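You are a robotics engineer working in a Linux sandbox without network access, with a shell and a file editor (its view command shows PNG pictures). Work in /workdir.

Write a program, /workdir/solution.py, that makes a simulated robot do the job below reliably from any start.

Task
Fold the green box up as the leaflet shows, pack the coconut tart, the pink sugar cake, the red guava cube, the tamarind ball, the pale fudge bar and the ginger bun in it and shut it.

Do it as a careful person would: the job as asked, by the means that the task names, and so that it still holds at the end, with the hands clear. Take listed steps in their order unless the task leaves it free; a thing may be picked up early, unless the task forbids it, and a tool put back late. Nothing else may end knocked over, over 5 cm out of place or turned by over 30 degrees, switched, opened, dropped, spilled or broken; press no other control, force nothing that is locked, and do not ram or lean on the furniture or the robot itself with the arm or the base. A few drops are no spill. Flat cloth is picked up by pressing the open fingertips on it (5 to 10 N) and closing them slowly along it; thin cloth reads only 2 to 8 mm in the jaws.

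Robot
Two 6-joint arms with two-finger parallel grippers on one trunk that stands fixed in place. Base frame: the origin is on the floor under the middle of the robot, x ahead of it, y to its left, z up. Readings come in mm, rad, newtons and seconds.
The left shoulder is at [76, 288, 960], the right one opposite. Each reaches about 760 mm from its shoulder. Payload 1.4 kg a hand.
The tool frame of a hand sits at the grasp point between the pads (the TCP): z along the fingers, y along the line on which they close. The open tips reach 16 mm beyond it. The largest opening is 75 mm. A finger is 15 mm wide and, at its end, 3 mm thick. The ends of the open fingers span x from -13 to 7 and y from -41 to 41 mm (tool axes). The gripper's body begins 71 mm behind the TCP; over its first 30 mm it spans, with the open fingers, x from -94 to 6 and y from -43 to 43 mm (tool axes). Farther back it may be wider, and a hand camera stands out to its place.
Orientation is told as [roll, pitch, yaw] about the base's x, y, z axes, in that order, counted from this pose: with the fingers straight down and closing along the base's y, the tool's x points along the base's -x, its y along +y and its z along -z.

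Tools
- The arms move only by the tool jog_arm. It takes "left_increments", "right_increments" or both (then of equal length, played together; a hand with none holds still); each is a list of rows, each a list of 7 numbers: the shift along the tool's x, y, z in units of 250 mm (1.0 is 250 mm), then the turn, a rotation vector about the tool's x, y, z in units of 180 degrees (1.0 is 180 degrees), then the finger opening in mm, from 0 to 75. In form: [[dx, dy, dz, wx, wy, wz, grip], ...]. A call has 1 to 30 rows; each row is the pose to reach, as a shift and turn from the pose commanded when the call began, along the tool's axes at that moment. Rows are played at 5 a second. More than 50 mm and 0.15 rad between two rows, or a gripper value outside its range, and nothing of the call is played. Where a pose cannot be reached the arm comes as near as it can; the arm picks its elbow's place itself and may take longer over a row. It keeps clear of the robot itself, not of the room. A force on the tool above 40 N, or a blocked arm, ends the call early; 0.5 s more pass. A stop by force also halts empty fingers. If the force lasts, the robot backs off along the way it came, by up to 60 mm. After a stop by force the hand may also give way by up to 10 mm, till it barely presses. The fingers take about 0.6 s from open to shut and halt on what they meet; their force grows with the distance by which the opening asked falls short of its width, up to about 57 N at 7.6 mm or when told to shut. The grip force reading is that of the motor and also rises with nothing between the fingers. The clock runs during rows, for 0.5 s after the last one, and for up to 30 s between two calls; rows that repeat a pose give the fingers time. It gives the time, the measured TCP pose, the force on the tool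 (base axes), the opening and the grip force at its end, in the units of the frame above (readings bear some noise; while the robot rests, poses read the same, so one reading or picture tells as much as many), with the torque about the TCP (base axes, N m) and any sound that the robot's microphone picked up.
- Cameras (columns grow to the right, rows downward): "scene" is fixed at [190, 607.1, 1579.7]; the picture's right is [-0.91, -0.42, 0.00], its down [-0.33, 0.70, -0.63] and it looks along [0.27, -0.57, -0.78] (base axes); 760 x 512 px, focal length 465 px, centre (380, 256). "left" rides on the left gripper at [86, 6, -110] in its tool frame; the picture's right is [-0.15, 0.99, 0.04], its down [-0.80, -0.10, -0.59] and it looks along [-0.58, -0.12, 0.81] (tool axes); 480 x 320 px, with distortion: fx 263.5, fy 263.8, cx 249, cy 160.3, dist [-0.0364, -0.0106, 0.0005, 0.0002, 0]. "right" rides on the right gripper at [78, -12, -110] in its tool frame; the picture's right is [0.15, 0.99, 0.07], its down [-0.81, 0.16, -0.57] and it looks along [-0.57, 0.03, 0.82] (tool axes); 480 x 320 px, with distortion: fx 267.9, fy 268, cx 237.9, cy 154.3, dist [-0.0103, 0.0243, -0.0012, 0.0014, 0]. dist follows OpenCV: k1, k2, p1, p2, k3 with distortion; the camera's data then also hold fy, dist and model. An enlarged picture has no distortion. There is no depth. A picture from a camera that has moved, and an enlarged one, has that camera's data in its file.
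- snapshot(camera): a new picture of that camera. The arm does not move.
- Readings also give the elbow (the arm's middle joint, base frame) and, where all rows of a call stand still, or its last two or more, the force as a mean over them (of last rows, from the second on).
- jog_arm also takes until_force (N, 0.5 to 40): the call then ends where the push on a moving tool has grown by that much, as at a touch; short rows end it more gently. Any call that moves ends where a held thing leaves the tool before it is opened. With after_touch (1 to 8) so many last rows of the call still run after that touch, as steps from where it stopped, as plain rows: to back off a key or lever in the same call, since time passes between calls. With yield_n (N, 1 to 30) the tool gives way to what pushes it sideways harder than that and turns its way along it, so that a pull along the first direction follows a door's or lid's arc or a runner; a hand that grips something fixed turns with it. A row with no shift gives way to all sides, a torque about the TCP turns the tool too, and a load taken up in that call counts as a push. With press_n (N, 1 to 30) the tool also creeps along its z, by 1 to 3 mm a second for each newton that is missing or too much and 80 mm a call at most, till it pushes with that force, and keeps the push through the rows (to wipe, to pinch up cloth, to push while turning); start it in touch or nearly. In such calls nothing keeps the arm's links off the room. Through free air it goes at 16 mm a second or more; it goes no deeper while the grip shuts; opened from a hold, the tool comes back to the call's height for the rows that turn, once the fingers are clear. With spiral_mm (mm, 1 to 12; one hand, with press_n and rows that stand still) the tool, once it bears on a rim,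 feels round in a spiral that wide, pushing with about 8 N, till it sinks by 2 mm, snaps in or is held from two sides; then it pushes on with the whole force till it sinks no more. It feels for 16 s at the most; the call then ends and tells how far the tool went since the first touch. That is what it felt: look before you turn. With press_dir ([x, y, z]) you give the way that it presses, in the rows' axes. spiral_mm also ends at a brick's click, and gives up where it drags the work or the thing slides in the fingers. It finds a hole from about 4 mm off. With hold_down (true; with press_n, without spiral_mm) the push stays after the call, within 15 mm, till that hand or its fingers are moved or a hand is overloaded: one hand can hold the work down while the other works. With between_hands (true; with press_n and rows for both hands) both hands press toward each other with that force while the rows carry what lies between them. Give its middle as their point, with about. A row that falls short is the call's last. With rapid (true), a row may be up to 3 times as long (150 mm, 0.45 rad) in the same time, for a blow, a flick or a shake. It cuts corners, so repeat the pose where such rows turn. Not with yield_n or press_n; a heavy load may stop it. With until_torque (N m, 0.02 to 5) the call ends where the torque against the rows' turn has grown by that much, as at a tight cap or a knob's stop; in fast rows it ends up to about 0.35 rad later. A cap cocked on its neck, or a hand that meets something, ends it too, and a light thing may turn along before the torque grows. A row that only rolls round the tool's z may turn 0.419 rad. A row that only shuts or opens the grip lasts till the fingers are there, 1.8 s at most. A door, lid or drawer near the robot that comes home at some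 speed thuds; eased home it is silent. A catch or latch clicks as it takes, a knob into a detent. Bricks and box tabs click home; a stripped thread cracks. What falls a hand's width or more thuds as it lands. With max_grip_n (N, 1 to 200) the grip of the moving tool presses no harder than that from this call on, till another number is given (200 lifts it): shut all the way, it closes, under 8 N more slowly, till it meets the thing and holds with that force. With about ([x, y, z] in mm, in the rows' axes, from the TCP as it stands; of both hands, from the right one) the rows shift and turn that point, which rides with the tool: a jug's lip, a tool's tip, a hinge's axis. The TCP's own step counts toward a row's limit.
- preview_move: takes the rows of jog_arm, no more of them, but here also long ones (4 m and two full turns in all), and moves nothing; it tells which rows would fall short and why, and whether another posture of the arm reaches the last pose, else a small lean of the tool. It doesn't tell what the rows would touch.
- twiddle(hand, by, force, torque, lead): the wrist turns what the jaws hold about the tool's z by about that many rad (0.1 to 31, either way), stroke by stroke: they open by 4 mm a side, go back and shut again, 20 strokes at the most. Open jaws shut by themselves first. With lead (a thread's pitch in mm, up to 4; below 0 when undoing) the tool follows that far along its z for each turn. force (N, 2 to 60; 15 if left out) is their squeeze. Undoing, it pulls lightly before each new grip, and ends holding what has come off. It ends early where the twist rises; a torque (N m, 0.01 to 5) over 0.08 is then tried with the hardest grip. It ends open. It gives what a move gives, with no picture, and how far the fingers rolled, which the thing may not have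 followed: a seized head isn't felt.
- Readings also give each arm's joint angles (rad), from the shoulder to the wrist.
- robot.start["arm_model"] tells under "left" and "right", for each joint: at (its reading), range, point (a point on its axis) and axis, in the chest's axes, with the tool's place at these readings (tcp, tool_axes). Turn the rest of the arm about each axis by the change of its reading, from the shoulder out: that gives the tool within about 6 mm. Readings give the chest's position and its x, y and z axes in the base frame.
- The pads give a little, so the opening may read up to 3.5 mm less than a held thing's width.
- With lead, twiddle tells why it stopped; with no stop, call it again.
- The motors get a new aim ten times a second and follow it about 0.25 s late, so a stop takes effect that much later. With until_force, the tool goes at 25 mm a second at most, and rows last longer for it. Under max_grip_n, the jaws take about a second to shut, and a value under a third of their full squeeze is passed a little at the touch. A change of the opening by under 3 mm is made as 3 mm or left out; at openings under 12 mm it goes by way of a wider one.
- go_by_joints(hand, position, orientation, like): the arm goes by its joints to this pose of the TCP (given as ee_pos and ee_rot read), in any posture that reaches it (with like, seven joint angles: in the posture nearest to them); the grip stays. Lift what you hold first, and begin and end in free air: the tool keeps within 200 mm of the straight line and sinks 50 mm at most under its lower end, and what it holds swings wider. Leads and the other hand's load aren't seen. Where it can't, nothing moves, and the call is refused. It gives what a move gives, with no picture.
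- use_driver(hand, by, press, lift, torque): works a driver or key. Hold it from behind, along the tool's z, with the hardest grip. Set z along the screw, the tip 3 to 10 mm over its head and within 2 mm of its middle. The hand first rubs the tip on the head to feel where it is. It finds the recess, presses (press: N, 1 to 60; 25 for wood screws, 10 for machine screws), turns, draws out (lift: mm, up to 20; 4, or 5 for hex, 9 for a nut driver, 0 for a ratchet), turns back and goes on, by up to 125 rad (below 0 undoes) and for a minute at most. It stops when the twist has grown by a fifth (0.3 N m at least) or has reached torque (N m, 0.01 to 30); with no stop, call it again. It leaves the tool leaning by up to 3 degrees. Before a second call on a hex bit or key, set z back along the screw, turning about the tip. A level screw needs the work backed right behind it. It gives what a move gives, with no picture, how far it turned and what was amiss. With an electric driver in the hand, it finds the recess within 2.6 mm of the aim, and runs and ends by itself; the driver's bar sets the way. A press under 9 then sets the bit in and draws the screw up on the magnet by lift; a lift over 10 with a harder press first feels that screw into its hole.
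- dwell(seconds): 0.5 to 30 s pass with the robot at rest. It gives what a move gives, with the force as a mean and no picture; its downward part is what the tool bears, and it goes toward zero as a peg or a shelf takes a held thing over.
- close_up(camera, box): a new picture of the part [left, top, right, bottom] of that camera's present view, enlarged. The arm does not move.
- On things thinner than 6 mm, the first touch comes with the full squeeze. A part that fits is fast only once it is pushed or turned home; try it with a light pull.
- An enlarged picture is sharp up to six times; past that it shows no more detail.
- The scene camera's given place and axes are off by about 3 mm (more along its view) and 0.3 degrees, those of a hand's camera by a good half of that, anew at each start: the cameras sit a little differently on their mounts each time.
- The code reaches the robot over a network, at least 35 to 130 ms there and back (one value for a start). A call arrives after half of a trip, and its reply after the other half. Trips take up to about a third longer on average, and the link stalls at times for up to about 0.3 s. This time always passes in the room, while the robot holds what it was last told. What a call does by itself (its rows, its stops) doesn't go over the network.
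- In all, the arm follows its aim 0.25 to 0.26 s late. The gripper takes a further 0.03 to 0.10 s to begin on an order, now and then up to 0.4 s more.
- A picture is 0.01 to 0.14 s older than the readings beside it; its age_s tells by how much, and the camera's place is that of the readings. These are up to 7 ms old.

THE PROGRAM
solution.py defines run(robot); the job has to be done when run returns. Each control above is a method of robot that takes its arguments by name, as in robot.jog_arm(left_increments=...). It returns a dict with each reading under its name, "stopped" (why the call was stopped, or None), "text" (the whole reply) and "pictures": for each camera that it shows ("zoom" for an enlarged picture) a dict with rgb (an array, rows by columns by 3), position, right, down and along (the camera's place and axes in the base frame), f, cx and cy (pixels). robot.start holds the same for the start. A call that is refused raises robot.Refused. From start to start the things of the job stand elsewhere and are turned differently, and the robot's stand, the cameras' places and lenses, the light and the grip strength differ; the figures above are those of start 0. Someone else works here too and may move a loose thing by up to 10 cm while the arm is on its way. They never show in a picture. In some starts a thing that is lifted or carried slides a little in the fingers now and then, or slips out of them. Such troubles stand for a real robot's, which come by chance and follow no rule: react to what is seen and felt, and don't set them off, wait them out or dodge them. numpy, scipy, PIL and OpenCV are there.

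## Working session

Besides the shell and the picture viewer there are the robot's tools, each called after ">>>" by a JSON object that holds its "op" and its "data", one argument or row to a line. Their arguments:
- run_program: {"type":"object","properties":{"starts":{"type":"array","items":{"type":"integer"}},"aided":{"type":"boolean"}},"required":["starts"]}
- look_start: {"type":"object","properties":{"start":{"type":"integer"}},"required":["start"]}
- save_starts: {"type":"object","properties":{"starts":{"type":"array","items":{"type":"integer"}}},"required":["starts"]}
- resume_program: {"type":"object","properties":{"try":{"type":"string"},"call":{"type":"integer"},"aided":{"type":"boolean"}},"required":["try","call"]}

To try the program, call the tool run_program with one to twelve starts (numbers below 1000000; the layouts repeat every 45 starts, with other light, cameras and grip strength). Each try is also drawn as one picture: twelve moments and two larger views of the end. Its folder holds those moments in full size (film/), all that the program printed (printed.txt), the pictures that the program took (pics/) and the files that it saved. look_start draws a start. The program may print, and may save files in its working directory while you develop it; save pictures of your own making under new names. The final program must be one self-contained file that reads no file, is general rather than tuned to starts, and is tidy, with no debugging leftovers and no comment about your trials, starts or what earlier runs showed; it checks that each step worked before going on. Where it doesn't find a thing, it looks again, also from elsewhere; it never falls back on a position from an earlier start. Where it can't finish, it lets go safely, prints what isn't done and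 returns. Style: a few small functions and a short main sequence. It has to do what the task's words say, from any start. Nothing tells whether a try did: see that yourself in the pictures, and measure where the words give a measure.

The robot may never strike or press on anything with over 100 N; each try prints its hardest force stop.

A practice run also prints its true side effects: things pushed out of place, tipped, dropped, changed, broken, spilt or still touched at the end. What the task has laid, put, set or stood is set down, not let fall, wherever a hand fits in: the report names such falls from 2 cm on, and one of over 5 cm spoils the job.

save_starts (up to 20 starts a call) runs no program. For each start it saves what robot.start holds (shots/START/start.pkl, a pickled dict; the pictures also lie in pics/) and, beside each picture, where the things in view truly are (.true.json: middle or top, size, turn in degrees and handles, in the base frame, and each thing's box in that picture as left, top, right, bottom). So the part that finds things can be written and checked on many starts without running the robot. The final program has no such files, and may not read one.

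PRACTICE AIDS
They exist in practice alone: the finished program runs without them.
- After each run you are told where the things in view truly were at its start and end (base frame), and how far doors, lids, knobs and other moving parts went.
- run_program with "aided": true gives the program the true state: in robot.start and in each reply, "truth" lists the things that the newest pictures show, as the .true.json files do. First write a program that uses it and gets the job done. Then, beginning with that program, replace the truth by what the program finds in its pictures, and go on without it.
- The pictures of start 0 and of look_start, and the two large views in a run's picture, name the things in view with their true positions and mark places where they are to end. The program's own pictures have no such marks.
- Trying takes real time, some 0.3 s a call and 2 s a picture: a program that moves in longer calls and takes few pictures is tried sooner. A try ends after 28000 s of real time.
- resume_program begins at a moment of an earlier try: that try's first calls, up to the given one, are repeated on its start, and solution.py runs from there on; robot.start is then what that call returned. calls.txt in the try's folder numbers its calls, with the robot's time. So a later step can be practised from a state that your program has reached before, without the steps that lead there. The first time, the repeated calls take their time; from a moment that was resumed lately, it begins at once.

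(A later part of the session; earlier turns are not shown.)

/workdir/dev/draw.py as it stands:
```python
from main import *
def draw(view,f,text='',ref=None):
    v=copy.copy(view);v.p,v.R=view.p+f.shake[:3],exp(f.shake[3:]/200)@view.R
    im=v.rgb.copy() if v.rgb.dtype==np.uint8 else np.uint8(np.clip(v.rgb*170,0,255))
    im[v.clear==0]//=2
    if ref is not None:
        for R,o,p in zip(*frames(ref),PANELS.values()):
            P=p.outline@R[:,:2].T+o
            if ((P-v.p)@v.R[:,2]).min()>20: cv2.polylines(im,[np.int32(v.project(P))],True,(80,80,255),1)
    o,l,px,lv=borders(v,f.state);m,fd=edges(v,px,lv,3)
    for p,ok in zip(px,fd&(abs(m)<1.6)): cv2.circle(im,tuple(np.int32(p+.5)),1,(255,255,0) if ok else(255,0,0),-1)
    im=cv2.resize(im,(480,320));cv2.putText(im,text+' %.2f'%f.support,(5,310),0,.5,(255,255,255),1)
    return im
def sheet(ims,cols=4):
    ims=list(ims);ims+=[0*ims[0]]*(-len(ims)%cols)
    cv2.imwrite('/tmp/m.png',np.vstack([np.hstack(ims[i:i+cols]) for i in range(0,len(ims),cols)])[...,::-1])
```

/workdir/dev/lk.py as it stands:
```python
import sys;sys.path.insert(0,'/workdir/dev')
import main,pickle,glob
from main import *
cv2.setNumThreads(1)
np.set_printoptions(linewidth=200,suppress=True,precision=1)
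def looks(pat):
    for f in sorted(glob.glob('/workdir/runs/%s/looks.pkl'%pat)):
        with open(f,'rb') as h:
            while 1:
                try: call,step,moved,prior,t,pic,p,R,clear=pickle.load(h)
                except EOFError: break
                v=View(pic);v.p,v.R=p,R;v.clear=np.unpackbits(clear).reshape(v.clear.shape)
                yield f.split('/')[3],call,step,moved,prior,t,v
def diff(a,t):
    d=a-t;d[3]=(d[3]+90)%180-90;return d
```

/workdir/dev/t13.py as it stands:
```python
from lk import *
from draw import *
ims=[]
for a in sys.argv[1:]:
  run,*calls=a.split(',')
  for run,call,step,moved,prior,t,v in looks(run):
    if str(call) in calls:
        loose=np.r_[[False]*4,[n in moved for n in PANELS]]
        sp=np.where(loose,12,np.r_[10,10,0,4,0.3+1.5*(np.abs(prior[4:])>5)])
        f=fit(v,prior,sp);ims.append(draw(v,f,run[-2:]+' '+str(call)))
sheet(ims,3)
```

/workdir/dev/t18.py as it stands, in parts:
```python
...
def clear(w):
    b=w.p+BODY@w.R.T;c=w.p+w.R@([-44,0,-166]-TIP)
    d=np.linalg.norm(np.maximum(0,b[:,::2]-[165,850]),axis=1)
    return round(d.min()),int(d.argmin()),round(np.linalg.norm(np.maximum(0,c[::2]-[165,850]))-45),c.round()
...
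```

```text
truly, at the start (base frame, mm): green box middle [483.0, -34.0, 736.0], turned -19.0 degrees; coconut tart middle [554.0, -305.0, 749.0], turned -26.0 degrees; green box inside top [483.0, -32.0, 737.0], turned -19.0 degrees; pink sugar cake middle [610.0, -450.0, 751.0], turned 139.0 degrees; red guava cube middle [544.0, -375.0, 751.0], turned -14.0 degrees; tamarind ball middle [463.0, -406.0, 752.0], turned -29.0 degrees; pale fudge bar middle [465.0, -318.0, 750.0], turned -95.0 degrees; ginger bun middle [520.0, -487.0, 749.0], turned 160.0 degrees; green box left side middle [361.0, 8.0, 736.0], turned to 0.0 degrees (shut 90.0, open 0.0); green box left front ear middle [327.0, -92.0, 736.0], turned to 0.0 degrees (shut 90.0, open 0.0); green box left back ear middle [395.0, 105.0, 736.0], turned to 0.0 degrees (shut 90.0, open 0.0); green box front wall middle [449.0, -131.0, 736.0], turned to -0.0 degrees (shut 90.0, open 0.0); green box wall top middle [441.0, -155.0, 736.0], turned to -0.0 degrees (shut 90.0, open 0.0); green box inner wall middle [433.0, -178.0, 736.0], turned to 0.0 degrees (shut 90.0, open 0.0); green box back wall middle [516.0, 64.0, 736.0], turned to -0.0 degrees (shut 90.0, open 0.0); green box left lid wing middle [437.0, 198.0, 736.0], turned to 0.0 degrees (shut 90.0, open 0.0)
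truly, at the end (base frame, mm): green box middle [367.0, 161.0, 736.0], turned 1.0 degrees; coconut tart middle [362.0, 199.0, 748.0], turned 36.0 degrees; green box inside top [367.0, 163.0, 737.0], turned 1.0 degrees; pink sugar cake middle [369.0, 142.0, 749.0], turned -122.0 degrees; red guava cube middle [421.0, 141.0, 749.0], turned 51.0 degrees; tamarind ball middle [307.0, 198.0, 751.0], turned 37.0 degrees; pale fudge bar middle [422.0, 203.0, 749.0], turned -35.0 degrees; ginger bun middle [310.0, 143.0, 748.0], turned -105.0 degrees; green box lid flap middle [365.0, 294.0, 919.0], turned to 95.0 degrees (shut 90.0, open 0.0); green box left lid wing middle [252.0, 278.0, 848.0], turned to 45.5 degrees (shut 90.0, open 0.0); green box lid middle [365.0, 291.0, 842.0], turned to 26.9 degrees (shut 90.0, open 0.0); green box left back ear middle [283.0, 239.0, 758.0], turned to 88.1 degrees (shut 90.0, open 0.0); green box right lid wing middle [479.0, 283.0, 848.0], turned to 46.1 degrees (shut 90.0, open 0.0); green box back wall middle [366.0, 257.0, 752.0], turned to 48.2 degrees (shut 90.0, open 0.0); baking tray middle [526.0, -398.0, 739.0], turned 21.0 degrees; green box right back ear middle [448.0, 241.0, 758.0], turned to 89.7 degrees (shut 90.0, open 0.0)
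truly, parts that move: green box left side turns from 90 (shut) to 0 (open) degrees: 0 at the start, 0 to 137 on the way, 88.6 at the end; green box left front ear turns from 90 (shut) to 0 (open) degrees: 0 at the start, -3.7 to 148.3 on the way, 89.5 at the end; green box left back ear turns from 90 (shut) to 0 (open) degrees: 0 at the start, -3.9 to 148.5 on the way, 88.1 at the end; green box front wall turns from 90 (shut) to 0 (open) degrees: -0 at the start, -0.6 to 91.1 on the way, 89.4 at the end; green box wall top turns from 90 (shut) to 0 (open) degrees: -0 at the start, -0.1 to 96.1 on the way, 80.3 at the end; green box inner wall turns from 90 (shut) to 0 (open) degrees: 0 at the start, 0 to 111.1 on the way, 98.6 at the end; green box back wall turns from 90 (shut) to 0 (open) degrees: -0 at the start, -0.9 to 76.9 on the way, 48.2 at the end; green box left lid wing turns from 90 (shut) to 0 (open) degrees: 0 at the start, 0 to 85.8 on the way, 45.5 at the end

start 46: the program ran to its end; ended at 1924 s after 918 calls; force stops 1, the hardest at 41 N; side effects: none; picture: runs/137_start46/film.png
truly, at the start (base frame, mm): green box middle [449.0, 225.0, 746.0], turned 10.0 degrees; coconut tart middle [386.0, -222.0, 760.0], turned -132.0 degrees; green box inside top [449.0, 227.0, 748.0], turned 10.0 degrees; pink sugar cake middle [368.0, -57.0, 761.0], turned -103.0 degrees; red guava cube middle [454.0, -130.0, 761.0], turned 2.0 degrees; tamarind ball middle [367.0, -112.0, 764.0], turned -85.0 degrees; pale fudge bar middle [455.0, -214.0, 759.0], turned 110.0 degrees; ginger bun middle [439.0, -22.0, 761.0], turned 80.0 degrees; green box left front ear middle [342.0, 99.0, 746.0], turned to 0.0 degrees (shut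 90.0, open 0.0); green box left side middle [323.0, 202.0, 746.0], turned to 0.0 degrees (shut 90.0, open 0.0); green box front wall middle [468.0, 124.0, 746.0], turned to -0.0 degrees (shut 90.0, open 0.0); green box wall top middle [472.0, 99.0, 746.0], turned to -0.0 degrees (shut 90.0, open 0.0); baking tray middle [420.0, -120.0, 749.0], turned -178.0 degrees; green box inner wall middle [477.0, 75.0, 746.0], turned to 0.0 degrees (shut 90.0, open 0.0); green box left back ear middle [305.0, 303.0, 746.0], turned to 0.0 degrees (shut 90.0, open 0.0); green box back wall middle [431.0, 327.0, 746.0], turned to -0.0 degrees (shut 90.0, open 0.0)
truly, at the end (base frame, mm): green box middle [408.0, 162.0, 746.0], turned 73.0 degrees; pale fudge bar middle [440.0, 221.0, 758.0], turned -146.0 degrees; green box right lid wing middle [326.0, 311.0, 855.0], turned to -1.1 degrees (shut 90.0, open 0.0); green box lid flap middle [300.0, 195.0, 928.0], turned to 95.7 degrees (shut 90.0, open 0.0); green box lid middle [292.0, 198.0, 852.0], turned to 40.9 degrees (shut 90.0, open 0.0); green box right back ear middle [357.0, 264.0, 768.0], turned to 88.7 degrees (shut 90.0, open 0.0); green box right side middle [439.0, 265.0, 768.0], turned to 88.9 degrees (shut 90.0, open 0.0); green box back wall middle [315.0, 191.0, 761.0], turned to 42.7 degrees (shut 90.0, open 0.0); green box left lid wing middle [258.0, 84.0, 855.0], turned to 3.8 degrees (shut 90.0, open 0.0); green box wall top middle [483.0, 139.0, 790.0], turned to 82.4 degrees (shut 90.0, open 0.0); green box inner wall middle [480.0, 141.0, 769.0], turned to 96.6 degrees (shut 90.0, open 0.0); green box front wall middle [487.0, 138.0, 768.0], turned to 89.4 degrees (shut 90.0, open 0.0); baking tray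 middle [423.0, -115.0, 749.0], turned -179.0 degrees
truly, parts that move: green box left front ear turns from 90 (shut) to 0 (open) degrees: 0 at the start, -6.8 to 148.6 on the way, 89.5 at the end; green box left side turns from 90 (shut) to 0 (open) degrees: 0 at the start, 0 to 139.2 on the way, 88.9 at the end; green box front wall turns from 90 (shut) to 0 (open) degrees: -0 at the start, -0.9 to 91.2 on the way, 89.4 at the end; green box wall top turns from 90 (shut) to 0 (open) degrees: -0 at the start, -0.1 to 96.5 on the way, 82.4 at the end; green box inner wall turns from 90 (shut) to 0 (open) degrees: 0 at the start, 0 to 110.1 on the way, 96.6 at the end; green box left back ear turns from 90 (shut) to 0 (open) degrees: 0 at the start, -7 to 148.7 on the way, 88.3 at the end; green box back wall turns from 90 (shut) to 0 (open) degrees: -0 at the start, -0.4 to 91.3 on the way, 42.7 at the end; green box left lid wing turns from 90 (shut) to 0 (open) degrees: 0 at the start, -17.1 to 87.9 on the way, 3.8 at the end
FAILED shut

start 48: the program ran to its end; ended at 2116 s after 1084 calls; force stops 1, the hardest at 40 N; side effects: none; picture: runs/137_start48/film.png
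truly, at the start (base frame, mm): green box middle [376.0, 155.0, 751.0], turned 4.0 degrees; coconut tart middle [526.0, -44.0, 764.0], turned 29.0 degrees; green box inside top [376.0, 157.0, 752.0], turned 4.0 degrees; pink sugar cake middle [627.0, -163.0, 764.0], turned 77.0 degrees; red guava cube middle [493.0, -156.0, 766.0], turned 115.0 degrees; tamarind ball middle [541.0, -110.0, 767.0], turned 178.0 degrees; pale fudge bar middle [462.0, -115.0, 764.0], turned 30.0 degrees; ginger bun middle [564.0, -185.0, 764.0], turned 91.0 degrees; green box left side middle [248.0, 146.0, 751.0], turned to 0.0 degrees (shut 90.0, open 0.0); green box left front ear middle [256.0, 41.0, 751.0], turned to 0.0 degrees (shut 90.0, open 0.0); green box front wall middle [383.0, 52.0, 751.0], turned to -0.0 degrees (shut 90.0, open 0.0); green box wall top middle [385.0, 27.0, 751.0], turned to -0.0 degrees (shut 90.0, open 0.0); green box left back ear middle [241.0, 248.0, 751.0], turned to 0.0 degrees (shut 90.0, open 0.0); green box back wall middle [368.0, 258.0, 751.0], turned to -0.0 degrees (shut 90.0, open 0.0); green box inner wall middle [387.0, 3.0, 751.0], turned to 0.0 degrees (shut 90.0, open 0.0); green box right side middle [503.0, 165.0, 751.0], turned to 0.0 degrees (shut 90.0, open 0.0)
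truly, at the end (base frame, mm): green box inside top [394.0, 213.0, 752.0], turned 65.0 degrees; green box right back ear middle [358.0, 320.0, 772.0], turned to 89.4 degrees (shut 90.0, open 0.0); green box back wall middle [321.0, 247.0, 773.0], turned to 88.0 degrees (shut 90.0, open 0.0); green box right lid wing middle [434.0, 308.0, 774.0], turned to 87.6 degrees (shut 90.0, open 0.0); green box right side middle [440.0, 309.0, 773.0], turned to 90.7 degrees (shut 90.0, open 0.0); green box lid middle [390.0, 215.0, 791.0], turned to 94.5 degrees (shut 90.0, open 0.0); green box wall top middle [467.0, 180.0, 795.0], turned to 80.6 degrees (shut 90.0, open 0.0); green box lid flap middle [456.0, 185.0, 770.0], turned to 97.5 degrees (shut 90.0, open 0.0); green box inner wall middle [463.0, 182.0, 774.0], turned to 98.3 degrees (shut 90.0, open 0.0)
truly, parts that move: green box left side turns from 90 (shut) to 0 (open) degrees: 0 at the start, 0 to 134.6 on the way, 89.6 at the end; green box left front ear turns from 90 (shut) to 0 (open) degrees: 0 at the start, -1 to 149.2 on the way, 89.6 at the end; green box front wall turns from 90 (shut) to 0 (open) degrees: -0 at the start, -3 to 91 on the way, 89.4 at the end; green box wall top turns from 90 (shut) to 0 (open) degrees: -0 at the start, -0.1 to 97.6 on the way, 80.6 at the end; green box left back ear turns from 90 (shut) to 0 (open) degrees: 0 at the start, -1 to 149 on the way, 88.4 at the end; green box back wall turns from 90 (shut) to 0 (open) degrees: -0 at the start, -0.4 to 88.1 on the way, 88 at the end; green box inner wall turns from 90 (shut) to 0 (open) degrees: 0 at the start, 0 to 110.8 on the way, 98.3 at the end; green box right side turns from 90 (shut) to 0 (open) degrees: 0 at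 the start, 0 to 151.6 on the way, 90.7 at the end

start 50: the program ran to its end; ended at 2376 s after 1232 calls; force stops 0; side effects: none; picture: runs/137_start50/film.png
truly, at the start (base frame, mm): green box middle [482.0, 181.0, 740.0], turned 26.0 degrees; coconut tart middle [365.0, -26.0, 753.0], turned -157.0 degrees; green box inside top [481.0, 183.0, 742.0], turned 26.0 degrees; pink sugar cake middle [304.0, -83.0, 754.0], turned 178.0 degrees; red guava cube middle [437.0, -91.0, 755.0], turned 1.0 degrees; tamarind ball middle [382.0, -137.0, 756.0], turned 46.0 degrees; pale fudge bar middle [454.0, -145.0, 754.0], turned -97.0 degrees; ginger bun middle [408.0, -201.0, 755.0], turned -24.0 degrees; green box left back ear middle [322.0, 216.0, 740.0], turned to 0.0 degrees (shut 90.0, open 0.0); green box left side middle [367.0, 124.0, 740.0], turned to 0.0 degrees (shut 90.0, open 0.0); green box left lid wing middle [286.0, 311.0, 740.0], turned to 0.0 degrees (shut 90.0, open 0.0); green box left front ear middle [414.0, 30.0, 740.0], turned to 0.0 degrees (shut 90.0, open 0.0); green box back wall middle [436.0, 274.0, 740.0], turned to -0.0 degrees (shut 90.0, open 0.0); green box lid middle [393.0, 361.0, 740.0], turned to 0.0 degrees (shut 90.0, open 0.0); green box front wall middle [528.0, 88.0, 740.0], turned to -0.0 degrees (shut 90.0, open 0.0); green box wall top middle [539.0, 66.0, 740.0], turned to -0.0 degrees (shut 90.0, open 0.0)
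truly, at the end (base frame, mm): green box middle [415.0, 202.0, 740.0], turned 70.0 degrees; coconut tart middle [455.0, 254.0, 752.0], turned -78.0 degrees; green box right lid wing middle [386.0, 339.0, 847.0], turned to -3.2 degrees (shut 90.0, open 0.0); green box lid middle [345.0, 227.0, 844.0], turned to 62.1 degrees (shut 90.0, open 0.0); green box lid flap middle [390.0, 211.0, 904.0], turned to 97.2 degrees (shut 90.0, open 0.0); green box back wall middle [326.0, 234.0, 758.0], turned to 53.5 degrees (shut 90.0, open 0.0); green box right side middle [451.0, 303.0, 762.0], turned to 89.3 degrees (shut 90.0, open 0.0); green box left lid wing middle [306.0, 115.0, 847.0], turned to 0.0 degrees (shut 90.0, open 0.0); baking tray middle [390.0, -123.0, 743.0], turned -137.0 degrees
truly, parts that move: green box left back ear turns from 90 (shut) to 0 (open) degrees: 0 at the start, -2.7 to 148.5 on the way, 88.2 at the end; green box left side turns from 90 (shut) to 0 (open) degrees: 0 at the start, 0 to 134.8 on the way, 89.4 at the end; green box left lid wing turns from 90 (shut) to 0 (open) degrees: 0 at the start, -27.8 to 114 on the way, 0 at the end; green box left front ear turns from 90 (shut) to 0 (open) degrees: 0 at the start, -1.4 to 150.8 on the way, 89.5 at the end; green box back wall turns from 90 (shut) to 0 (open) degrees: -0 at the start, -0.4 to 91.4 on the way, 53.5 at the end; green box lid turns from 90 (shut) to 0 (open) degrees: 0 at the start, -0.4 to 100.9 on the way, 62.1 at the end; green box front wall turns from 90 (shut) to 0 (open) degrees: -0 at the start, -2.4 to 91.2 on the way, 89.4 at the end; green box wall top turns from 90 (shut) to 0 (open) degrees: -0 at the start, -0.1 to 97.3 on the way, 80.8 at the end

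start 51: the program ran to its end; ended at 1665 s after 826 calls; force stops 2, the hardest at 40 N; side effects: none; picture: runs/137_start51/film.png
truly, at the start (base frame, mm): green box middle [412.0, 267.0, 751.0], turned 8.0 degrees; coconut tart middle [538.0, -245.0, 764.0], turned 42.0 degrees; green box inside top [412.0, 269.0, 752.0], turned 8.0 degrees; pink sugar cake middle [383.0, -142.0, 766.0], turned 143.0 degrees; red guava cube middle [463.0, -160.0, 766.0], turned -142.0 degrees; tamarind ball middle [503.0, -103.0, 768.0], turned -10.0 degrees; pale fudge bar middle [570.0, -125.0, 764.0], turned 159.0 degrees; ginger bun middle [419.0, -90.0, 766.0], turned 97.0 degrees; green box left front ear middle [300.0, 146.0, 751.0], turned to 0.0 degrees (shut 90.0, open 0.0); green box left side middle [285.0, 250.0, 751.0], turned to 0.0 degrees (shut 90.0, open 0.0); green box front wall middle [426.0, 165.0, 751.0], turned to -0.0 degrees (shut 90.0, open 0.0); green box wall top middle [430.0, 140.0, 751.0], turned to -0.0 degrees (shut 90.0, open 0.0); green box inner wall middle [433.0, 116.0, 751.0], turned to 0.0 degrees (shut 90.0, open 0.0); green box left back ear middle [272.0, 352.0, 751.0], turned to 0.0 degrees (shut 90.0, open 0.0); green box back wall middle [399.0, 369.0, 751.0], turned to -0.0 degrees (shut 90.0, open 0.0); green box right front ear middle [553.0, 180.0, 751.0], turned to 0.0 degrees (shut 90.0, open 0.0)
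truly, at the end (base frame, mm): green box middle [407.0, 153.0, 751.0], turned 74.0 degrees; coconut tart middle [440.0, 205.0, 762.0], turned 161.0 degrees; green box inside top [405.0, 153.0, 752.0], turned 74.0 degrees; pink sugar cake middle [386.0, 220.0, 764.0], turned -50.0 degrees; red guava cube middle [350.0, 115.0, 765.0], turned -57.0 degrees; tamarind ball middle [426.0, 154.0, 767.0], turned 95.0 degrees; pale fudge bar middle [571.0, -125.0, 764.0], turned 159.0 degrees; ginger bun middle [364.0, 170.0, 764.0], turned -160.0 degrees; green box right lid wing middle [349.0, 292.0, 862.0], turned to 0.9 degrees (shut 90.0, open 0.0); green box lid flap middle [346.0, 170.0, 929.0], turned to 97.4 degrees (shut 90.0, open 0.0); green box lid middle [316.0, 178.0, 860.0], turned to 49.9 degrees (shut 90.0, open 0.0); green box right side middle [436.0, 256.0, 773.0], turned to 88.7 degrees (shut 90.0, open 0.0); green box back wall middle [315.0, 179.0, 768.0], turned to 51.0 degrees (shut 90.0, open 0.0); baking tray middle [487.0, -150.0, 754.0], turned -119.0 degrees
truly, parts that move: green box left front ear turns from 90 (shut) to 0 (open) degrees: 0 at the start, -2.6 to 150.6 on the way, 89.5 at the end; green box left side turns from 90 (shut) to 0 (open) degrees: 0 at the start, 0 to 136.2 on the way, 88.7 at the end; green box front wall turns from 90 (shut) to 0 (open) degrees: -0 at the start, -2.5 to 91.2 on the way, 89.4 at the end; green box wall top turns from 90 (shut) to 0 (open) degrees: -0 at the start, -0.1 to 97.5 on the way, 81 at the end; green box inner wall turns from 90 (shut) to 0 (open) degrees: 0 at the start, 0 to 109.9 on the way, 97.9 at the end; green box left back ear turns from 90 (shut) to 0 (open) degrees: 0 at the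 start, -2.7 to 148.7 on the way, 88.3 at the end; green box back wall turns from 90 (shut) to 0 (open) degrees: -0 at the start, -0.5 to 91.4 on the way, 51 at the end; green box right front ear turns from 90 (shut) to 0 (open) degrees: 0 at the start, -42.4 to 150.2 on the way, 89.6 at the end

start 53: the program ran to its end; ended at 1934 s after 988 calls; force stops 3, the hardest at 55 N; side effects: none; picture: runs/137_start53/film.png
truly, at the start (base frame, mm): green box middle [430.0, 141.0, 749.0], turned -12.0 degrees; coconut tart middle [546.0, -231.0, 761.0], turned -2.0 degrees; green box inside top [430.0, 143.0, 750.0], turned -12.0 degrees; pink sugar cake middle [673.0, -105.0, 763.0], turned -110.0 degrees; red guava cube middle [628.0, -146.0, 764.0], turned -73.0 degrees; tamarind ball middle [654.0, -203.0, 765.0], turned 122.0 degrees; pale fudge bar middle [600.0, -297.0, 763.0], turned 15.0 degrees; ginger bun middle [712.0, -173.0, 763.0], turned -160.0 degrees; green box left front ear middle [283.0, 64.0, 749.0], turned to 0.0 degrees (shut 90.0, open 0.0); green box wall top middle [403.0, 16.0, 749.0], turned to -0.0 degrees (shut 90.0, open 0.0); green box inner wall middle [398.0, -8.0, 749.0], turned to 0.0 degrees (shut 90.0, open 0.0); green box left side middle [304.0, 168.0, 749.0], turned to 0.0 degrees (shut 90.0, open 0.0); green box front wall middle [408.0, 40.0, 749.0], turned to -0.0 degrees (shut 90.0, open 0.0); green box left back ear middle [326.0, 268.0, 749.0], turned to 0.0 degrees (shut 90.0, open 0.0); green box right front ear middle [533.0, 12.0, 749.0], turned to 0.0 degrees (shut 90.0, open 0.0); green box back wall middle [451.0, 242.0, 749.0], turned to -0.0 degrees (shut 90.0, open 0.0)
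truly, at the end (base frame, mm): green box middle [432.0, 141.0, 749.0], turned 68.0 degrees; green box right lid wing middle [409.0, 278.0, 855.0], turned to 1.7 degrees (shut 90.0, open 0.0); green box right back ear middle [388.0, 247.0, 771.0], turned to 86.3 degrees (shut 90.0, open 0.0); green box lid middle [363.0, 168.0, 853.0], turned to 61.7 degrees (shut 90.0, open 0.0); green box lid flap middle [407.0, 151.0, 912.0], turned to 97.1 degrees (shut 90.0, open 0.0); green box back wall middle [344.0, 176.0, 766.0], turned to 54.0 degrees (shut 90.0, open 0.0); green box right side middle [471.0, 240.0, 770.0], turned to 89.0 degrees (shut 90.0, open 0.0)
truly, parts that move: green box left front ear turns from 90 (shut) to 0 (open) degrees: 0 at the start, -0.8 to 149.4 on the way, 89.7 at the end; green box wall top turns from 90 (shut) to 0 (open) degrees: -0 at the start, -0.1 to 96.8 on the way, 81.3 at the end; green box inner wall turns from 90 (shut) to 0 (open) degrees: 0 at the start, 0 to 109.6 on the way, 97.6 at the end; green box left side turns from 90 (shut) to 0 (open) degrees: 0 at the start, 0 to 133.4 on the way, 88.9 at the end; green box front wall turns from 90 (shut) to 0 (open) degrees: -0 at the start, -4.5 to 91.4 on the way, 89.4 at the end; green box left back ear turns from 90 (shut) to 0 (open) degrees: 0 at the start, -2.4 to 148.2 on the way, 88 at the end; green box right front ear turns from 90 (shut) to 0 (open) degrees: 0 at the start, -38.4 to 150.3 on the way, 89.6 at the end; green box back wall turns from 90 (shut) to 0 (open) degrees: -0 at the start, -1.2 to 91.5 on the way, 54 at the end
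```

```bash
cd /workdir; for s in 0 11; do echo == $s; sed -n '/STEP lid_over/,$p' runs/137_start$s/log.txt | cut -c1-200 | head -8; done; for s in 15 19 46; do echo == $s; sed -n '/STEP shut/,$p' runs/137_start$s/log.txt | cut -c1-170 | head -17; done
```

```text
== 0
759 STEP lid_over t 1493.4 real 2332
771 look [360. 163.   1.] err [ 0.1 -3.8  0.3] sup 0.58 {'lid': (25, 27), 'near back ear': (82, 88), 'near wing': (51, 46)} 
771 STEP shut t 1529.2 real 2389
775 look [360. 163.   1.] err [ 0.1 -3.8  0.3] sup 0.45 {'near back ear': (82, 88), 'near wing': (51, 46)} the box does not look as it should
775 !! shut: the box does not look as it should
781 look [360. 163.   1.] err [ 0.1 -3.8  0.3] sup 0.46 {'near back ear': (82, 88), 'near wing': (51, 46)} the box does not look as it should
781 !! shut: the box does not look as it should
787 look [360. 163.   1.] err [ 0.1 -3.8  0.3] sup 0.46 {'near back ear': (82, 88), 'near wing': (51, 46)} the box does not look as it should
== 11
758 STEP lid_over t 1493.8 real 2342
770 look [369. 168.   1.] err [ 2.6  0.4 -0.3] sup 0.53 {'front': (84, 89), 'lid': (29, 27), 'near wing': (51, 46)} 
770 STEP shut t 1530.0 real 2399
774 look [364. 181.   1.] err [-1.9 13.2  0.1] sup 0.57 {'front': (84, 89), 'near wing': (87, 46)} 
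777 look [364. 173.   1.] err [-1.7  5.   0.2] sup 0.74 {'lid': (92, 27), 'near wing': (87, 46)} 
778 END real 2425
== 15
772 STEP shut t 1545.6 real 2455
776 look [364. 171.   0.] err [-0.   1.7 -0.6] sup 0.71 {'front': (83, 89), 'near wing': (54, 46)} 
781   pinch w 2.1 e [-0. -2.  2.] f [0. 0. 0.]
788 look [420. 205.  65.] err [0.3 1.  0.4] sup 0.48 {'near wing': (54, 46), 'far wing': (55, 49)} 
797 ~ l 116 109 137 r -103 125 142 f -4 0 0 a 55 27 46 58 98 d -5 -1 2
800 ~ l 113 100 143 r -27 130 158 f -8 1 0 a 59 28 46 55 98 d -31 -3 8
803 ~ l 109 59 149 r -19 86 151 f -8 1 0 a 73 34 46 54 98 d -37 -3 9
806 ~ l 105 33 141 r -21 53 140 f -8 1 0 a 82 38 46 53 98 d -40 -10 7
809 ~ l 104 9 117 r -21 33 111 f -8 1 -0 a 90 45 46 53 98 d -40 -9 7
812 ~ l 103 -7 94 r -22 15 90 f -8 1 -0 a 91 60 28 29 98 d -41 -10 7
815 ~ l 103 -15 74 r -29 11 70 f -8 1 -1 a 91 72 10 9 98 d -41 -10 7
818 ~ l 104 -17 60 r -24 10 58 f -8 1 -1 a 91 81 -3 -5 98 d -41 -10 7
821 ~ l 101 -17 53 r -21 8 54 f -8 1 -1 a 91 86 -11 -12 98 d -42 -10 7
824 ~ l 101 -17 48 r -19 7 50 f -8 1 -1 a 91 88 -15 -16 98 d -42 -10 6
829 look [ 411.  164. -109.] err [-5.9  1.3 -1. ] sup 0.68 {'back': (83, 50), 'lid': (53, 49), 'near wing': (87, 5), 'far wing': (87, 1)} 
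830 !! shut: the right hand cannot reach its work
836 look [ 410.  165. -109.] err [-6.5  1.7 -1. ] sup 0.69 {'back': (82, 50), 'lid': (54, 49), 'near wing': (87, 5), 'far wing': (87, 1)} 
== 19
822 STEP shut t 1694.5 real 2548
826 look [371. 161.   2.] err [ 2.9 -4.7  1.7] sup 0.50 {'near front ear': (85, 90), 'near back ear': (83, 89), 'near wing': (49, 45)} 
830   pinch w 2.1 e [-2.  1.  2.] f [0. 0. 0.]
840 look [414. 203.  64.] err [ 3.7  1.1 -0.2] sup 0.77 {'near front ear': (85, 90), 'near back ear': (83, 89), 'near wing': (49, 45)} 
848 ~ l 115 106 136 r -103 120 140 f -4 0 0 a 57 27 45 56 96 d -5 3 1
851 ~ l 114 98 140 r -28 125 156 f -8 1 0 a 60 29 45 56 96 d -31 1 7
854 ~ l 109 58 148 r -18 84 153 f -8 1 0 a 73 34 45 54 96 d -36 1 8
857 ~ l 104 35 141 r -22 51 141 f -8 1 0 a 82 38 45 53 96 d -40 -9 4
860 ~ l 103 11 115 r -22 27 112 f -8 1 -0 a 90 46 45 53 96 d -40 -8 4
863 ~ l 103 -3 94 r -24 13 91 f -8 1 -0 a 91 60 28 29 96 d -40 -9 4
866 ~ l 103 -11 76 r -26 8 74 f -8 1 -1 a 92 72 10 10 96 d -41 -9 4
869 ~ l 99 -13 72 r -24 6 68 f -8 1 -1 a nan 75 6 5 96 d -41 -9 4
872 ~ l 99 -12 71 r -19 5 68 f -8 1 -1 a nan 76 6 5 96 d -41 -9 4
875 ~ l 97 -16 49 r -20 6 50 f -8 1 -1 a nan 88 -17 -18 97 d -41 -9 4
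880 look [ 410.  180. -109.] err [-5.9  0.3  0.2] sup 0.54 {'back': (82, 47), 'lid': (60, 46), 'near wing': (88, 2), 'far back ear': (83, 88), 'far wing': (87, 6)} 
881 !! shut: the right hand cannot reach its work
887 look [ 410.  180. -109.] err [-5.9  0.3  0.2] sup 0.56 {'back': (82, 47), 'lid': (60, 46), 'near wing': (87, 2), 'far back ear': (83, 88), 'far wing': (87, 6)} 
== 46
835 STEP shut t 1770.5 real 2653
839 look [368. 160.   1.] err [ 1.7 -5.9 -0.2] sup 0.63 {'near wing': (54, 46)} 
844   pinch w 1.9 e [0. 1. 1.] f [0. 0. 0.]
852 look [415. 208.  64.] err [ 1.6 -1.3 -0.6] sup 0.84 {'near wing': (54, 46)} 
862 ~ l 113 103 134 r -107 120 144 f -4 0 0 a 55 28 52 60 95 d -0 2 2
865 ~ l 101 97 140 r -48 122 156 f -8 1 0 a 63 30 51 53 95 d -17 -2 6
868 ~ l 101 69 146 r -33 87 153 f -8 1 0 a 71 34 51 53 95 d -28 -9 6
871 ~ l 102 41 139 r -35 57 136 f -8 1 0 a 81 37 51 53 95 d -33 -13 5
874 ~ l 101 17 113 r -31 32 112 f -8 1 -0 a 89 46 51 53 95 d -34 -14 5
877 ~ l 101 0 94 r -32 17 92 f -8 1 -0 a 91 59 30 29 95 d -34 -14 5
880 ~ l 101 -7 77 r -33 12 73 f -8 1 -1 a nan 71 12 12 95 d -35 -14 5
883 ~ l 100 -12 69 r -33 13 66 f -8 1 -1 a 91 76 6 6 95 d -35 -14 5
886 ~ l 100 -11 66 r -33 13 66 f -8 1 -1 a 91 76 6 5 95 d -35 -14 5
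889 ~ l 99 -13 46 r -33 10 49 f -8 1 -1 a nan 89 -17 -18 95 d -35 -14 5
894 look [ 407.  157. -106.] err [-2.5  0.6  1.2] sup 0.69 {'back': (84, 43), 'lid': (58, 41), 'near wing': (87, 4), 'far wing': (87, -1)} 
895 !! shut: the right hand cannot reach its work
901 look [ 407.  157. -106.] err [-2.5  0.6  1.2] sup 0.70 {'back': (84, 43), 'lid': (58, 41), 'near wing': (87, 4), 'far wing': (87, -1)} 
```

```bash
cd /workdir/dev && cat > wg.py <<'E'
import sys,glob,numpy as np
n=int(sys.argv[2])
for f in sorted(glob.glob('/workdir/runs/%s/log.txt'%sys.argv[1])):
    rows=[]
    def flush():
        if rows: print(f.split('/')[3].replace('_start','/'),' | '.join(rows[:n]),'=>',rows[-1])
        rows.clear()
    for l in open(f):
        w=l.split()
        if len(w)>22 and w[1]=='~' and w[6]=='r':
            b,lid,nw,fw=map(float,w[15:19]);b=90 if b!=b else b;s=np.radians(b+lid);h=np.array([81.5+43.5*np.cos(np.radians(b)),1.5+43.5*np.sin(np.radians(b))]);o='%.0f'%(b+lid)
            for k,a in(3,fw),(7,nw):
                x,y,z=map(float,w[k:k+3]);r=[y,z]-h;o+=' %s%d,%.0f,%.0f'%(w[k-1],abs(x),r@[-np.sin(s),np.cos(s)],a)
            rows.append(o+' d'+w[21])
        elif len(w)>1 and w[1]=='look': flush()
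    flush()
E
echo "slope l|x|,depth,wing r|x|,depth,wing boxshift"; python3 wg.py '131_*' 4; python3 wg.py '137_start[14][68]' 4;python3 wg.py '137_start[59]*' 3
```

```text
slope l|x|,depth,wing r|x|,depth,wing boxshift
131/0 115 l110,-52,74 r109,-48,69 d-2 | 71 l98,54,93 r93,54,96 d-6 | 118 l96,-22,94 r89,-19,107 d-6 | 121 l97,3,95 r79,7,116 d-10 => nan l95,nan,nan r39,nan,nan d-30
131/0 71 l122,32,60 r115,34,66 d-3 | 72 l103,39,92 r96,36,96 d-5 | 80 l94,44,98 r97,39,100 d-2 | 95 l97,47,98 r94,40,100 d-1 => 75 l141,62,58 r124,54,65 d-5
131/0 82 l110,41,79 r104,44,83 d-7 | 83 l98,43,97 r91,44,103 d-8 | 95 l97,44,97 r92,41,103 d-5 | 104 l96,47,99 r93,46,101 d-1 => 159 l94,36,97 r93,35,105 d-4
131/11 116 l109,-56,74 r113,-47,71 d-1 | 74 l98,48,94 r94,49,97 d-5 | 120 l97,-27,94 r94,-23,100 d-4 | 123 l97,-2,94 r94,1,101 d-2 => nan l93,nan,92 r81,nan,86 d-5
131/11 124 l121,-53,58 r115,-45,69 d-3 | 123 l101,-48,92 r97,-42,99 d-6 | 125 l96,-39,97 r95,-34,102 d-4 | 128 l97,-21,97 r96,-19,102 d-0 => 142 l137,-62,88 r125,-54,88 d-6
131/13 116 l114,-55,72 r113,-48,68 d-3 | 115 l98,-48,94 r97,-43,95 d-3 | 120 l97,-28,93 r97,-22,97 d-2 | 122 l97,2,95 r95,5,104 d-4 => nan l93,nan,94 r88,nan,113 d-3
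131/17 116 l112,-57,75 r114,-50,75 d-1 | 75 l98,43,96 r99,43,97 d-1 | 120 l98,-27,96 r98,-25,98 d-1 | 123 l97,3,96 r99,3,98 d-0 => nan l96,nan,93 r99,nan,96 d1
131/18 116 l111,-58,77 r112,-48,68 d-3 | 74 l99,41,95 r91,47,101 d-11 | 121 l98,-36,95 r91,-24,104 d-11 | 125 l98,-11,97 r91,-3,108 d-5 => nan l95,nan,92 r82,nan,86 d-6
131/2 116 l112,-53,74 r112,-47,68 d-2 | 73 l98,45,93 r96,49,96 d-4 | 118 l98,-26,92 r94,-19,99 d-6 | 121 l97,1,94 r95,3,101 d-3 => nan l93,nan,92 r83,nan,113 d-5
131/4 116 l113,-52,72 r112,-47,70 d-2 | 116 l98,-48,93 r98,-43,94 d-4 | 120 l97,-27,93 r94,-23,101 d-3 | 124 l95,-2,96 r92,-2,106 d-4 => nan l94,nan,92 r82,nan,87 d-4
131/7 116 l110,-48,75 r111,-44,71 d-1 | 116 l98,-46,92 r95,-41,102 d-2 | 118 l97,-18,93 r88,-18,117 d-6 | 121 l96,7,94 r86,6,117 d-6 => nan l95,nan,92 r84,nan,86 d-6
131/9 116 l112,-52,71 r112,-46,66 d-3 | 72 l96,53,93 r98,54,96 d-3 | 117 l96,-17,95 r91,-13,105 d-6 | 120 l95,9,96 r82,10,116 d-7 => nan l92,nan,nan r39,nan,nan d-24
131/9 73 l121,39,60 r117,39,64 d-2 | 74 l103,45,88 r96,42,98 d-6 | 82 l96,47,96 r95,45,100 d-4 | 96 l95,52,97 r96,46,100 d-0 => 146 l138,-69,88 r126,-64,86 d-4
137/16 82 l114,15,58 r103,-2,48 d-4 | 87 l115,17,57 r25,-13,48 d-31 | 107 l112,11,56 r18,-19,48 d-36 | 121 l106,3,54 r22,-14,48 d-39 => 178 l102,1,-15 r25,-4,-14 d-41
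137/16 137 l135,-73,12 r136,-77,16 d-2 | 132 l107,-64,78 r119,-69,63 d-1 | 131 l98,-50,95 r93,-56,105 d-10 | 135 l97,-32,96 r93,-39,106 d-4 => 126 l165,-67,56 r101,-75,62 d-32
137/16 80 l111,26,75 r108,19,78 d-5 | 82 l98,29,101 r102,20,92 d-4 | 138 l96,-57,103 r104,-66,94 d1 | 147 l93,-41,104 r106,-47,94 d6 => 150 l100,43,84 r34,41,85 d-32
137/16 130 l120,-76,64 r116,-87,62 d-4 | 81 l103,34,92 r103,21,90 d-3 | 135 l97,-62,101 r101,-74,96 d-2 | 140 l96,-40,102 r102,-53,99 d4 => 67 l168,61,61 r98,48,62 d-32
137/16 76 l113,35,78 r107,25,82 d-4 | 78 l97,38,98 r99,28,105 d-2 | 138 l95,-51,102 r101,-62,104 d0 | 143 l93,-29,102 r103,-40,101 d7 => 150 l101,49,83 r29,42,82 d-34
137/16 76 l120,30,63 r114,23,65 d-3 | 78 l100,33,97 r102,21,90 d1 | 135 l94,-65,102 r103,-77,95 d1 | 144 l93,-51,102 r104,-61,99 d5 => 126 l155,-66,61 r112,-73,69 d-24
137/16 77 l110,33,80 r107,26,81 d-4 | 79 l96,36,99 r100,28,107 d-1 | 135 l96,-51,101 r99,-60,104 d-2 | 142 l95,-31,101 r100,-40,102 d1 => nan l93,nan,94 r80,nan,90 d-6
137/46 83 l113,15,60 r107,-0,52 d-0 | 93 l101,-1,53 r48,-27,51 d-17 | 105 l101,-1,53 r33,-20,51 d-28 | 118 l102,-3,53 r35,-15,51 d-33 => 179 l99,1,-18 r33,-3,-17 d-35
137/48 77 l116,30,73 r109,14,68 d-3 | 79 l99,31,102 r103,15,88 d2 | 96 l97,31,105 r103,14,87 d3 | 111 l97,33,102 r104,13,87 d6 => 157 l98,40,98 r99,37,99 d-1
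137/50 84 l117,16,60 r101,-7,50 d-3 | 89 l114,11,57 r29,-20,50 d-29 | 107 l109,6,55 r22,-24,50 d-33 => 180 l99,-4,-18 r26,-6,-17 d-39
137/50 88 l136,15,8 r136,10,9 d-4 | 79 l115,42,67 r125,35,50 d-4 | 87 l99,45,94 r93,41,103 d-9 => 70 l165,55,56 r101,47,62 d-32
137/50 85 l114,19,67 r104,-3,64 d-1 | 96 l112,12,59 r27,-25,64 d-23 | 117 l103,1,57 r24,-28,64 d-27 => 173 l101,-1,-21 r19,-5,-20 d-42
137/50 105 l111,-17,-1 r118,-30,3 d1 | 105 l80,-13,-1 r89,-27,3 d1 | 109 l65,-5,-1 r67,-13,3 d1 => 116 l135,-28,-3 r131,-42,3 d0
137/50 116 l94,-24,-3 r104,-38,3 d1 | 116 l66,-21,-3 r75,-34,3 d1 | 117 l62,-2,-3 r64,-9,3 d1 => 178 l62,-3,-25 r63,-7,-25 d1
137/50 116 l112,-25,-3 r114,-38,1 d1 | 116 l78,-23,-3 r88,-37,1 d1 | 116 l63,-8,-3 r70,-19,1 d1 => 116 l134,-25,-3 r130,-39,0 d0
137/50 116 l97,-21,-3 r102,-36,0 d1 | 116 l63,-23,-3 r75,-34,0 d1 | 119 l63,-5,-3 r64,-12,0 d1 => 178 l62,-2,-26 r63,-5,-27 d1
137/50 116 l110,-24,-3 r113,-37,0 d1 | 116 l83,-20,-3 r87,-36,0 d1 | 116 l63,-8,-3 r68,-18,0 d1 => 116 l134,-27,-2 r131,-43,0 d0
137/50 116 l92,-24,-2 r105,-36,0 d1 | 116 l64,-22,-2 r69,-34,0 d1 | 118 l62,-4,-2 r64,-11,0 d1 => 177 l61,-1,-25 r60,-5,-25 d1
137/50 116 l110,-25,-3 r115,-38,-0 d1 | 116 l79,-23,-3 r87,-36,-0 d1 | 116 l62,-8,-3 r68,-19,-0 d1 => 116 l134,-27,-3 r136,-41,0 d-0
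137/51 84 l115,15,59 r106,-4,50 d-4 | 88 l117,13,54 r29,-19,50 d-28 | 106 l110,4,53 r18,-26,50 d-36 => 179 l102,-2,-16 r26,-5,-15 d-40
137/53 83 l116,17,59 r101,-4,47 d-4 | 88 l116,14,56 r28,-18,47 d-30 | 107 l109,5,54 r19,-22,47 d-34 => 178 l101,0,-14 r24,-5,-13 d-41
137/53 80 l136,26,20 r134,12,10 d-2 | 73 l114,49,76 r116,42,61 d-7 | 81 l102,52,95 r89,47,104 d-17 => 73 l166,44,56 r101,45,60 d-37
137/53 87 l115,12,60 r99,-6,61 d-6 | 95 l114,13,58 r29,-24,61 d-27 | 117 l105,-0,56 r21,-27,61 d-31 => 172 l102,1,-16 r19,-4,-15 d-44
137/9 82 l115,13,56 r101,-5,51 d-6 | 87 l111,6,56 r48,-17,51 d-22 | 104 l106,2,54 r25,-22,51 d-34 => 175 l98,6,-10 r28,-1,-9 d-37
137/9 84 l133,38,20 r130,29,24 d-3 | 79 l108,55,75 r110,44,67 d-2 | 84 l96,59,94 r89,48,103 d-7 => 75 l178,46,54 r85,38,52 d-44
137/9 83 l114,18,64 r108,4,58 d-5 | 89 l106,15,82 r99,-4,54 d-6 | 105 l103,17,85 r100,-3,54 d-1 => 175 l103,8,88 r28,-4,-8 d-41
```

```bash
cd /workdir/dev && sed -i 's/v=View(pic);/v=View(pic,bool(p[2]>1400));/' lk.py && for s in 48 16; do sed -n '/STEP shut/,$p' ../runs/137_start$s/log.txt | grep -E 'look|!!' | tail -9| cut -c1-130; done; python3 t13.py 137_start0,775 137_start11,774,777 137_start48,$(grep look ../runs/137_start48/log.txt | tail -3 | cut -d' ' -f1 | paste -sd,)
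```

```text
1003 look [371. 160.   1.] err [ 3.2 -5.1 -0. ] sup 0.56 {'near wing': (55, 46)} 
1013 look [414. 207.  64.] err [ 2.7  0.5 -1. ] sup 0.71 {'near wing': (55, 46)} 
1053 look [412. 206.  65.] err [ 0.6 -1.2 -0.2] sup 0.80 {'back': (84, 84), 'lid': (73, 71)} 
1056 look [412. 210.  65.] err [0.1 2.8 0. ] sup 0.75 {'back': (84, 84), 'lid': (72, 71), 'near wing': (87, 86), 'far wing': (87, 
1080 look [396. 214.  65.] err [ 1.1 -1.8  0. ] sup 0.74 {'back': (89, 88), 'lid': (86, 94), 'near wing': (87, 87), 'far back ear'
1083 look [396. 217.  65.] err [nan nan nan] sup 0.76 {'back': (89, 88), 'lid': (92, 94), 'near wing': (87, 87), 'far back ear': (
1051 !! shut: the lid is not shut
1063 look [413. 183.  62.] err [3.5 0.2 0.2] sup 0.70 {'back': (45, 37), 'lid': (27, 37), 'near wing': (59, 63), 'far wing': (55, 
1073 look [421. 205.  66.] err [ 2.6  0.3 -0. ] sup 0.80 {'lid': (28, 37), 'near front ear': (83, 90), 'near wing': (59, 63), 'far
1115 look [414. 180.  64.] err [3.2 0.5 0.2] sup 0.70 {'back': (45, 38), 'lid': (27, 37), 'near wing': (60, 65), 'far wing': (55, 
1125 look [422. 205.  67.] err [6.8 2.2 0.6] sup 0.76 {'lid': (28, 37), 'near front ear': (82, 90), 'near wing': (60, 65), 'far wi
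1164 look [408. 197.  65.] err [ 3.7  1.5 -0.1] sup 0.74 {'back': (78, 80), 'lid': (75, 63), 'near wing': (83, 87), 'far wing': (8
1167 look [408. 199.  65.] err [ 3.9  2.8 -0.1] sup 0.75 {'back': (81, 80), 'lid': (62, 63), 'near wing': (87, 87), 'far wing': (8
1191 look [392. 202.  65.] err [1.3 0.5 0.2] sup 0.79 {'back': (86, 87), 'lid': (99, 95), 'near wing': (90, 88)} 
1194 look [392. 202.  65.] err [nan nan nan] sup 0.80 {'back': (88, 87), 'lid': (94, 95), 'near wing': (87, 88), 'far wing': (87, 
```

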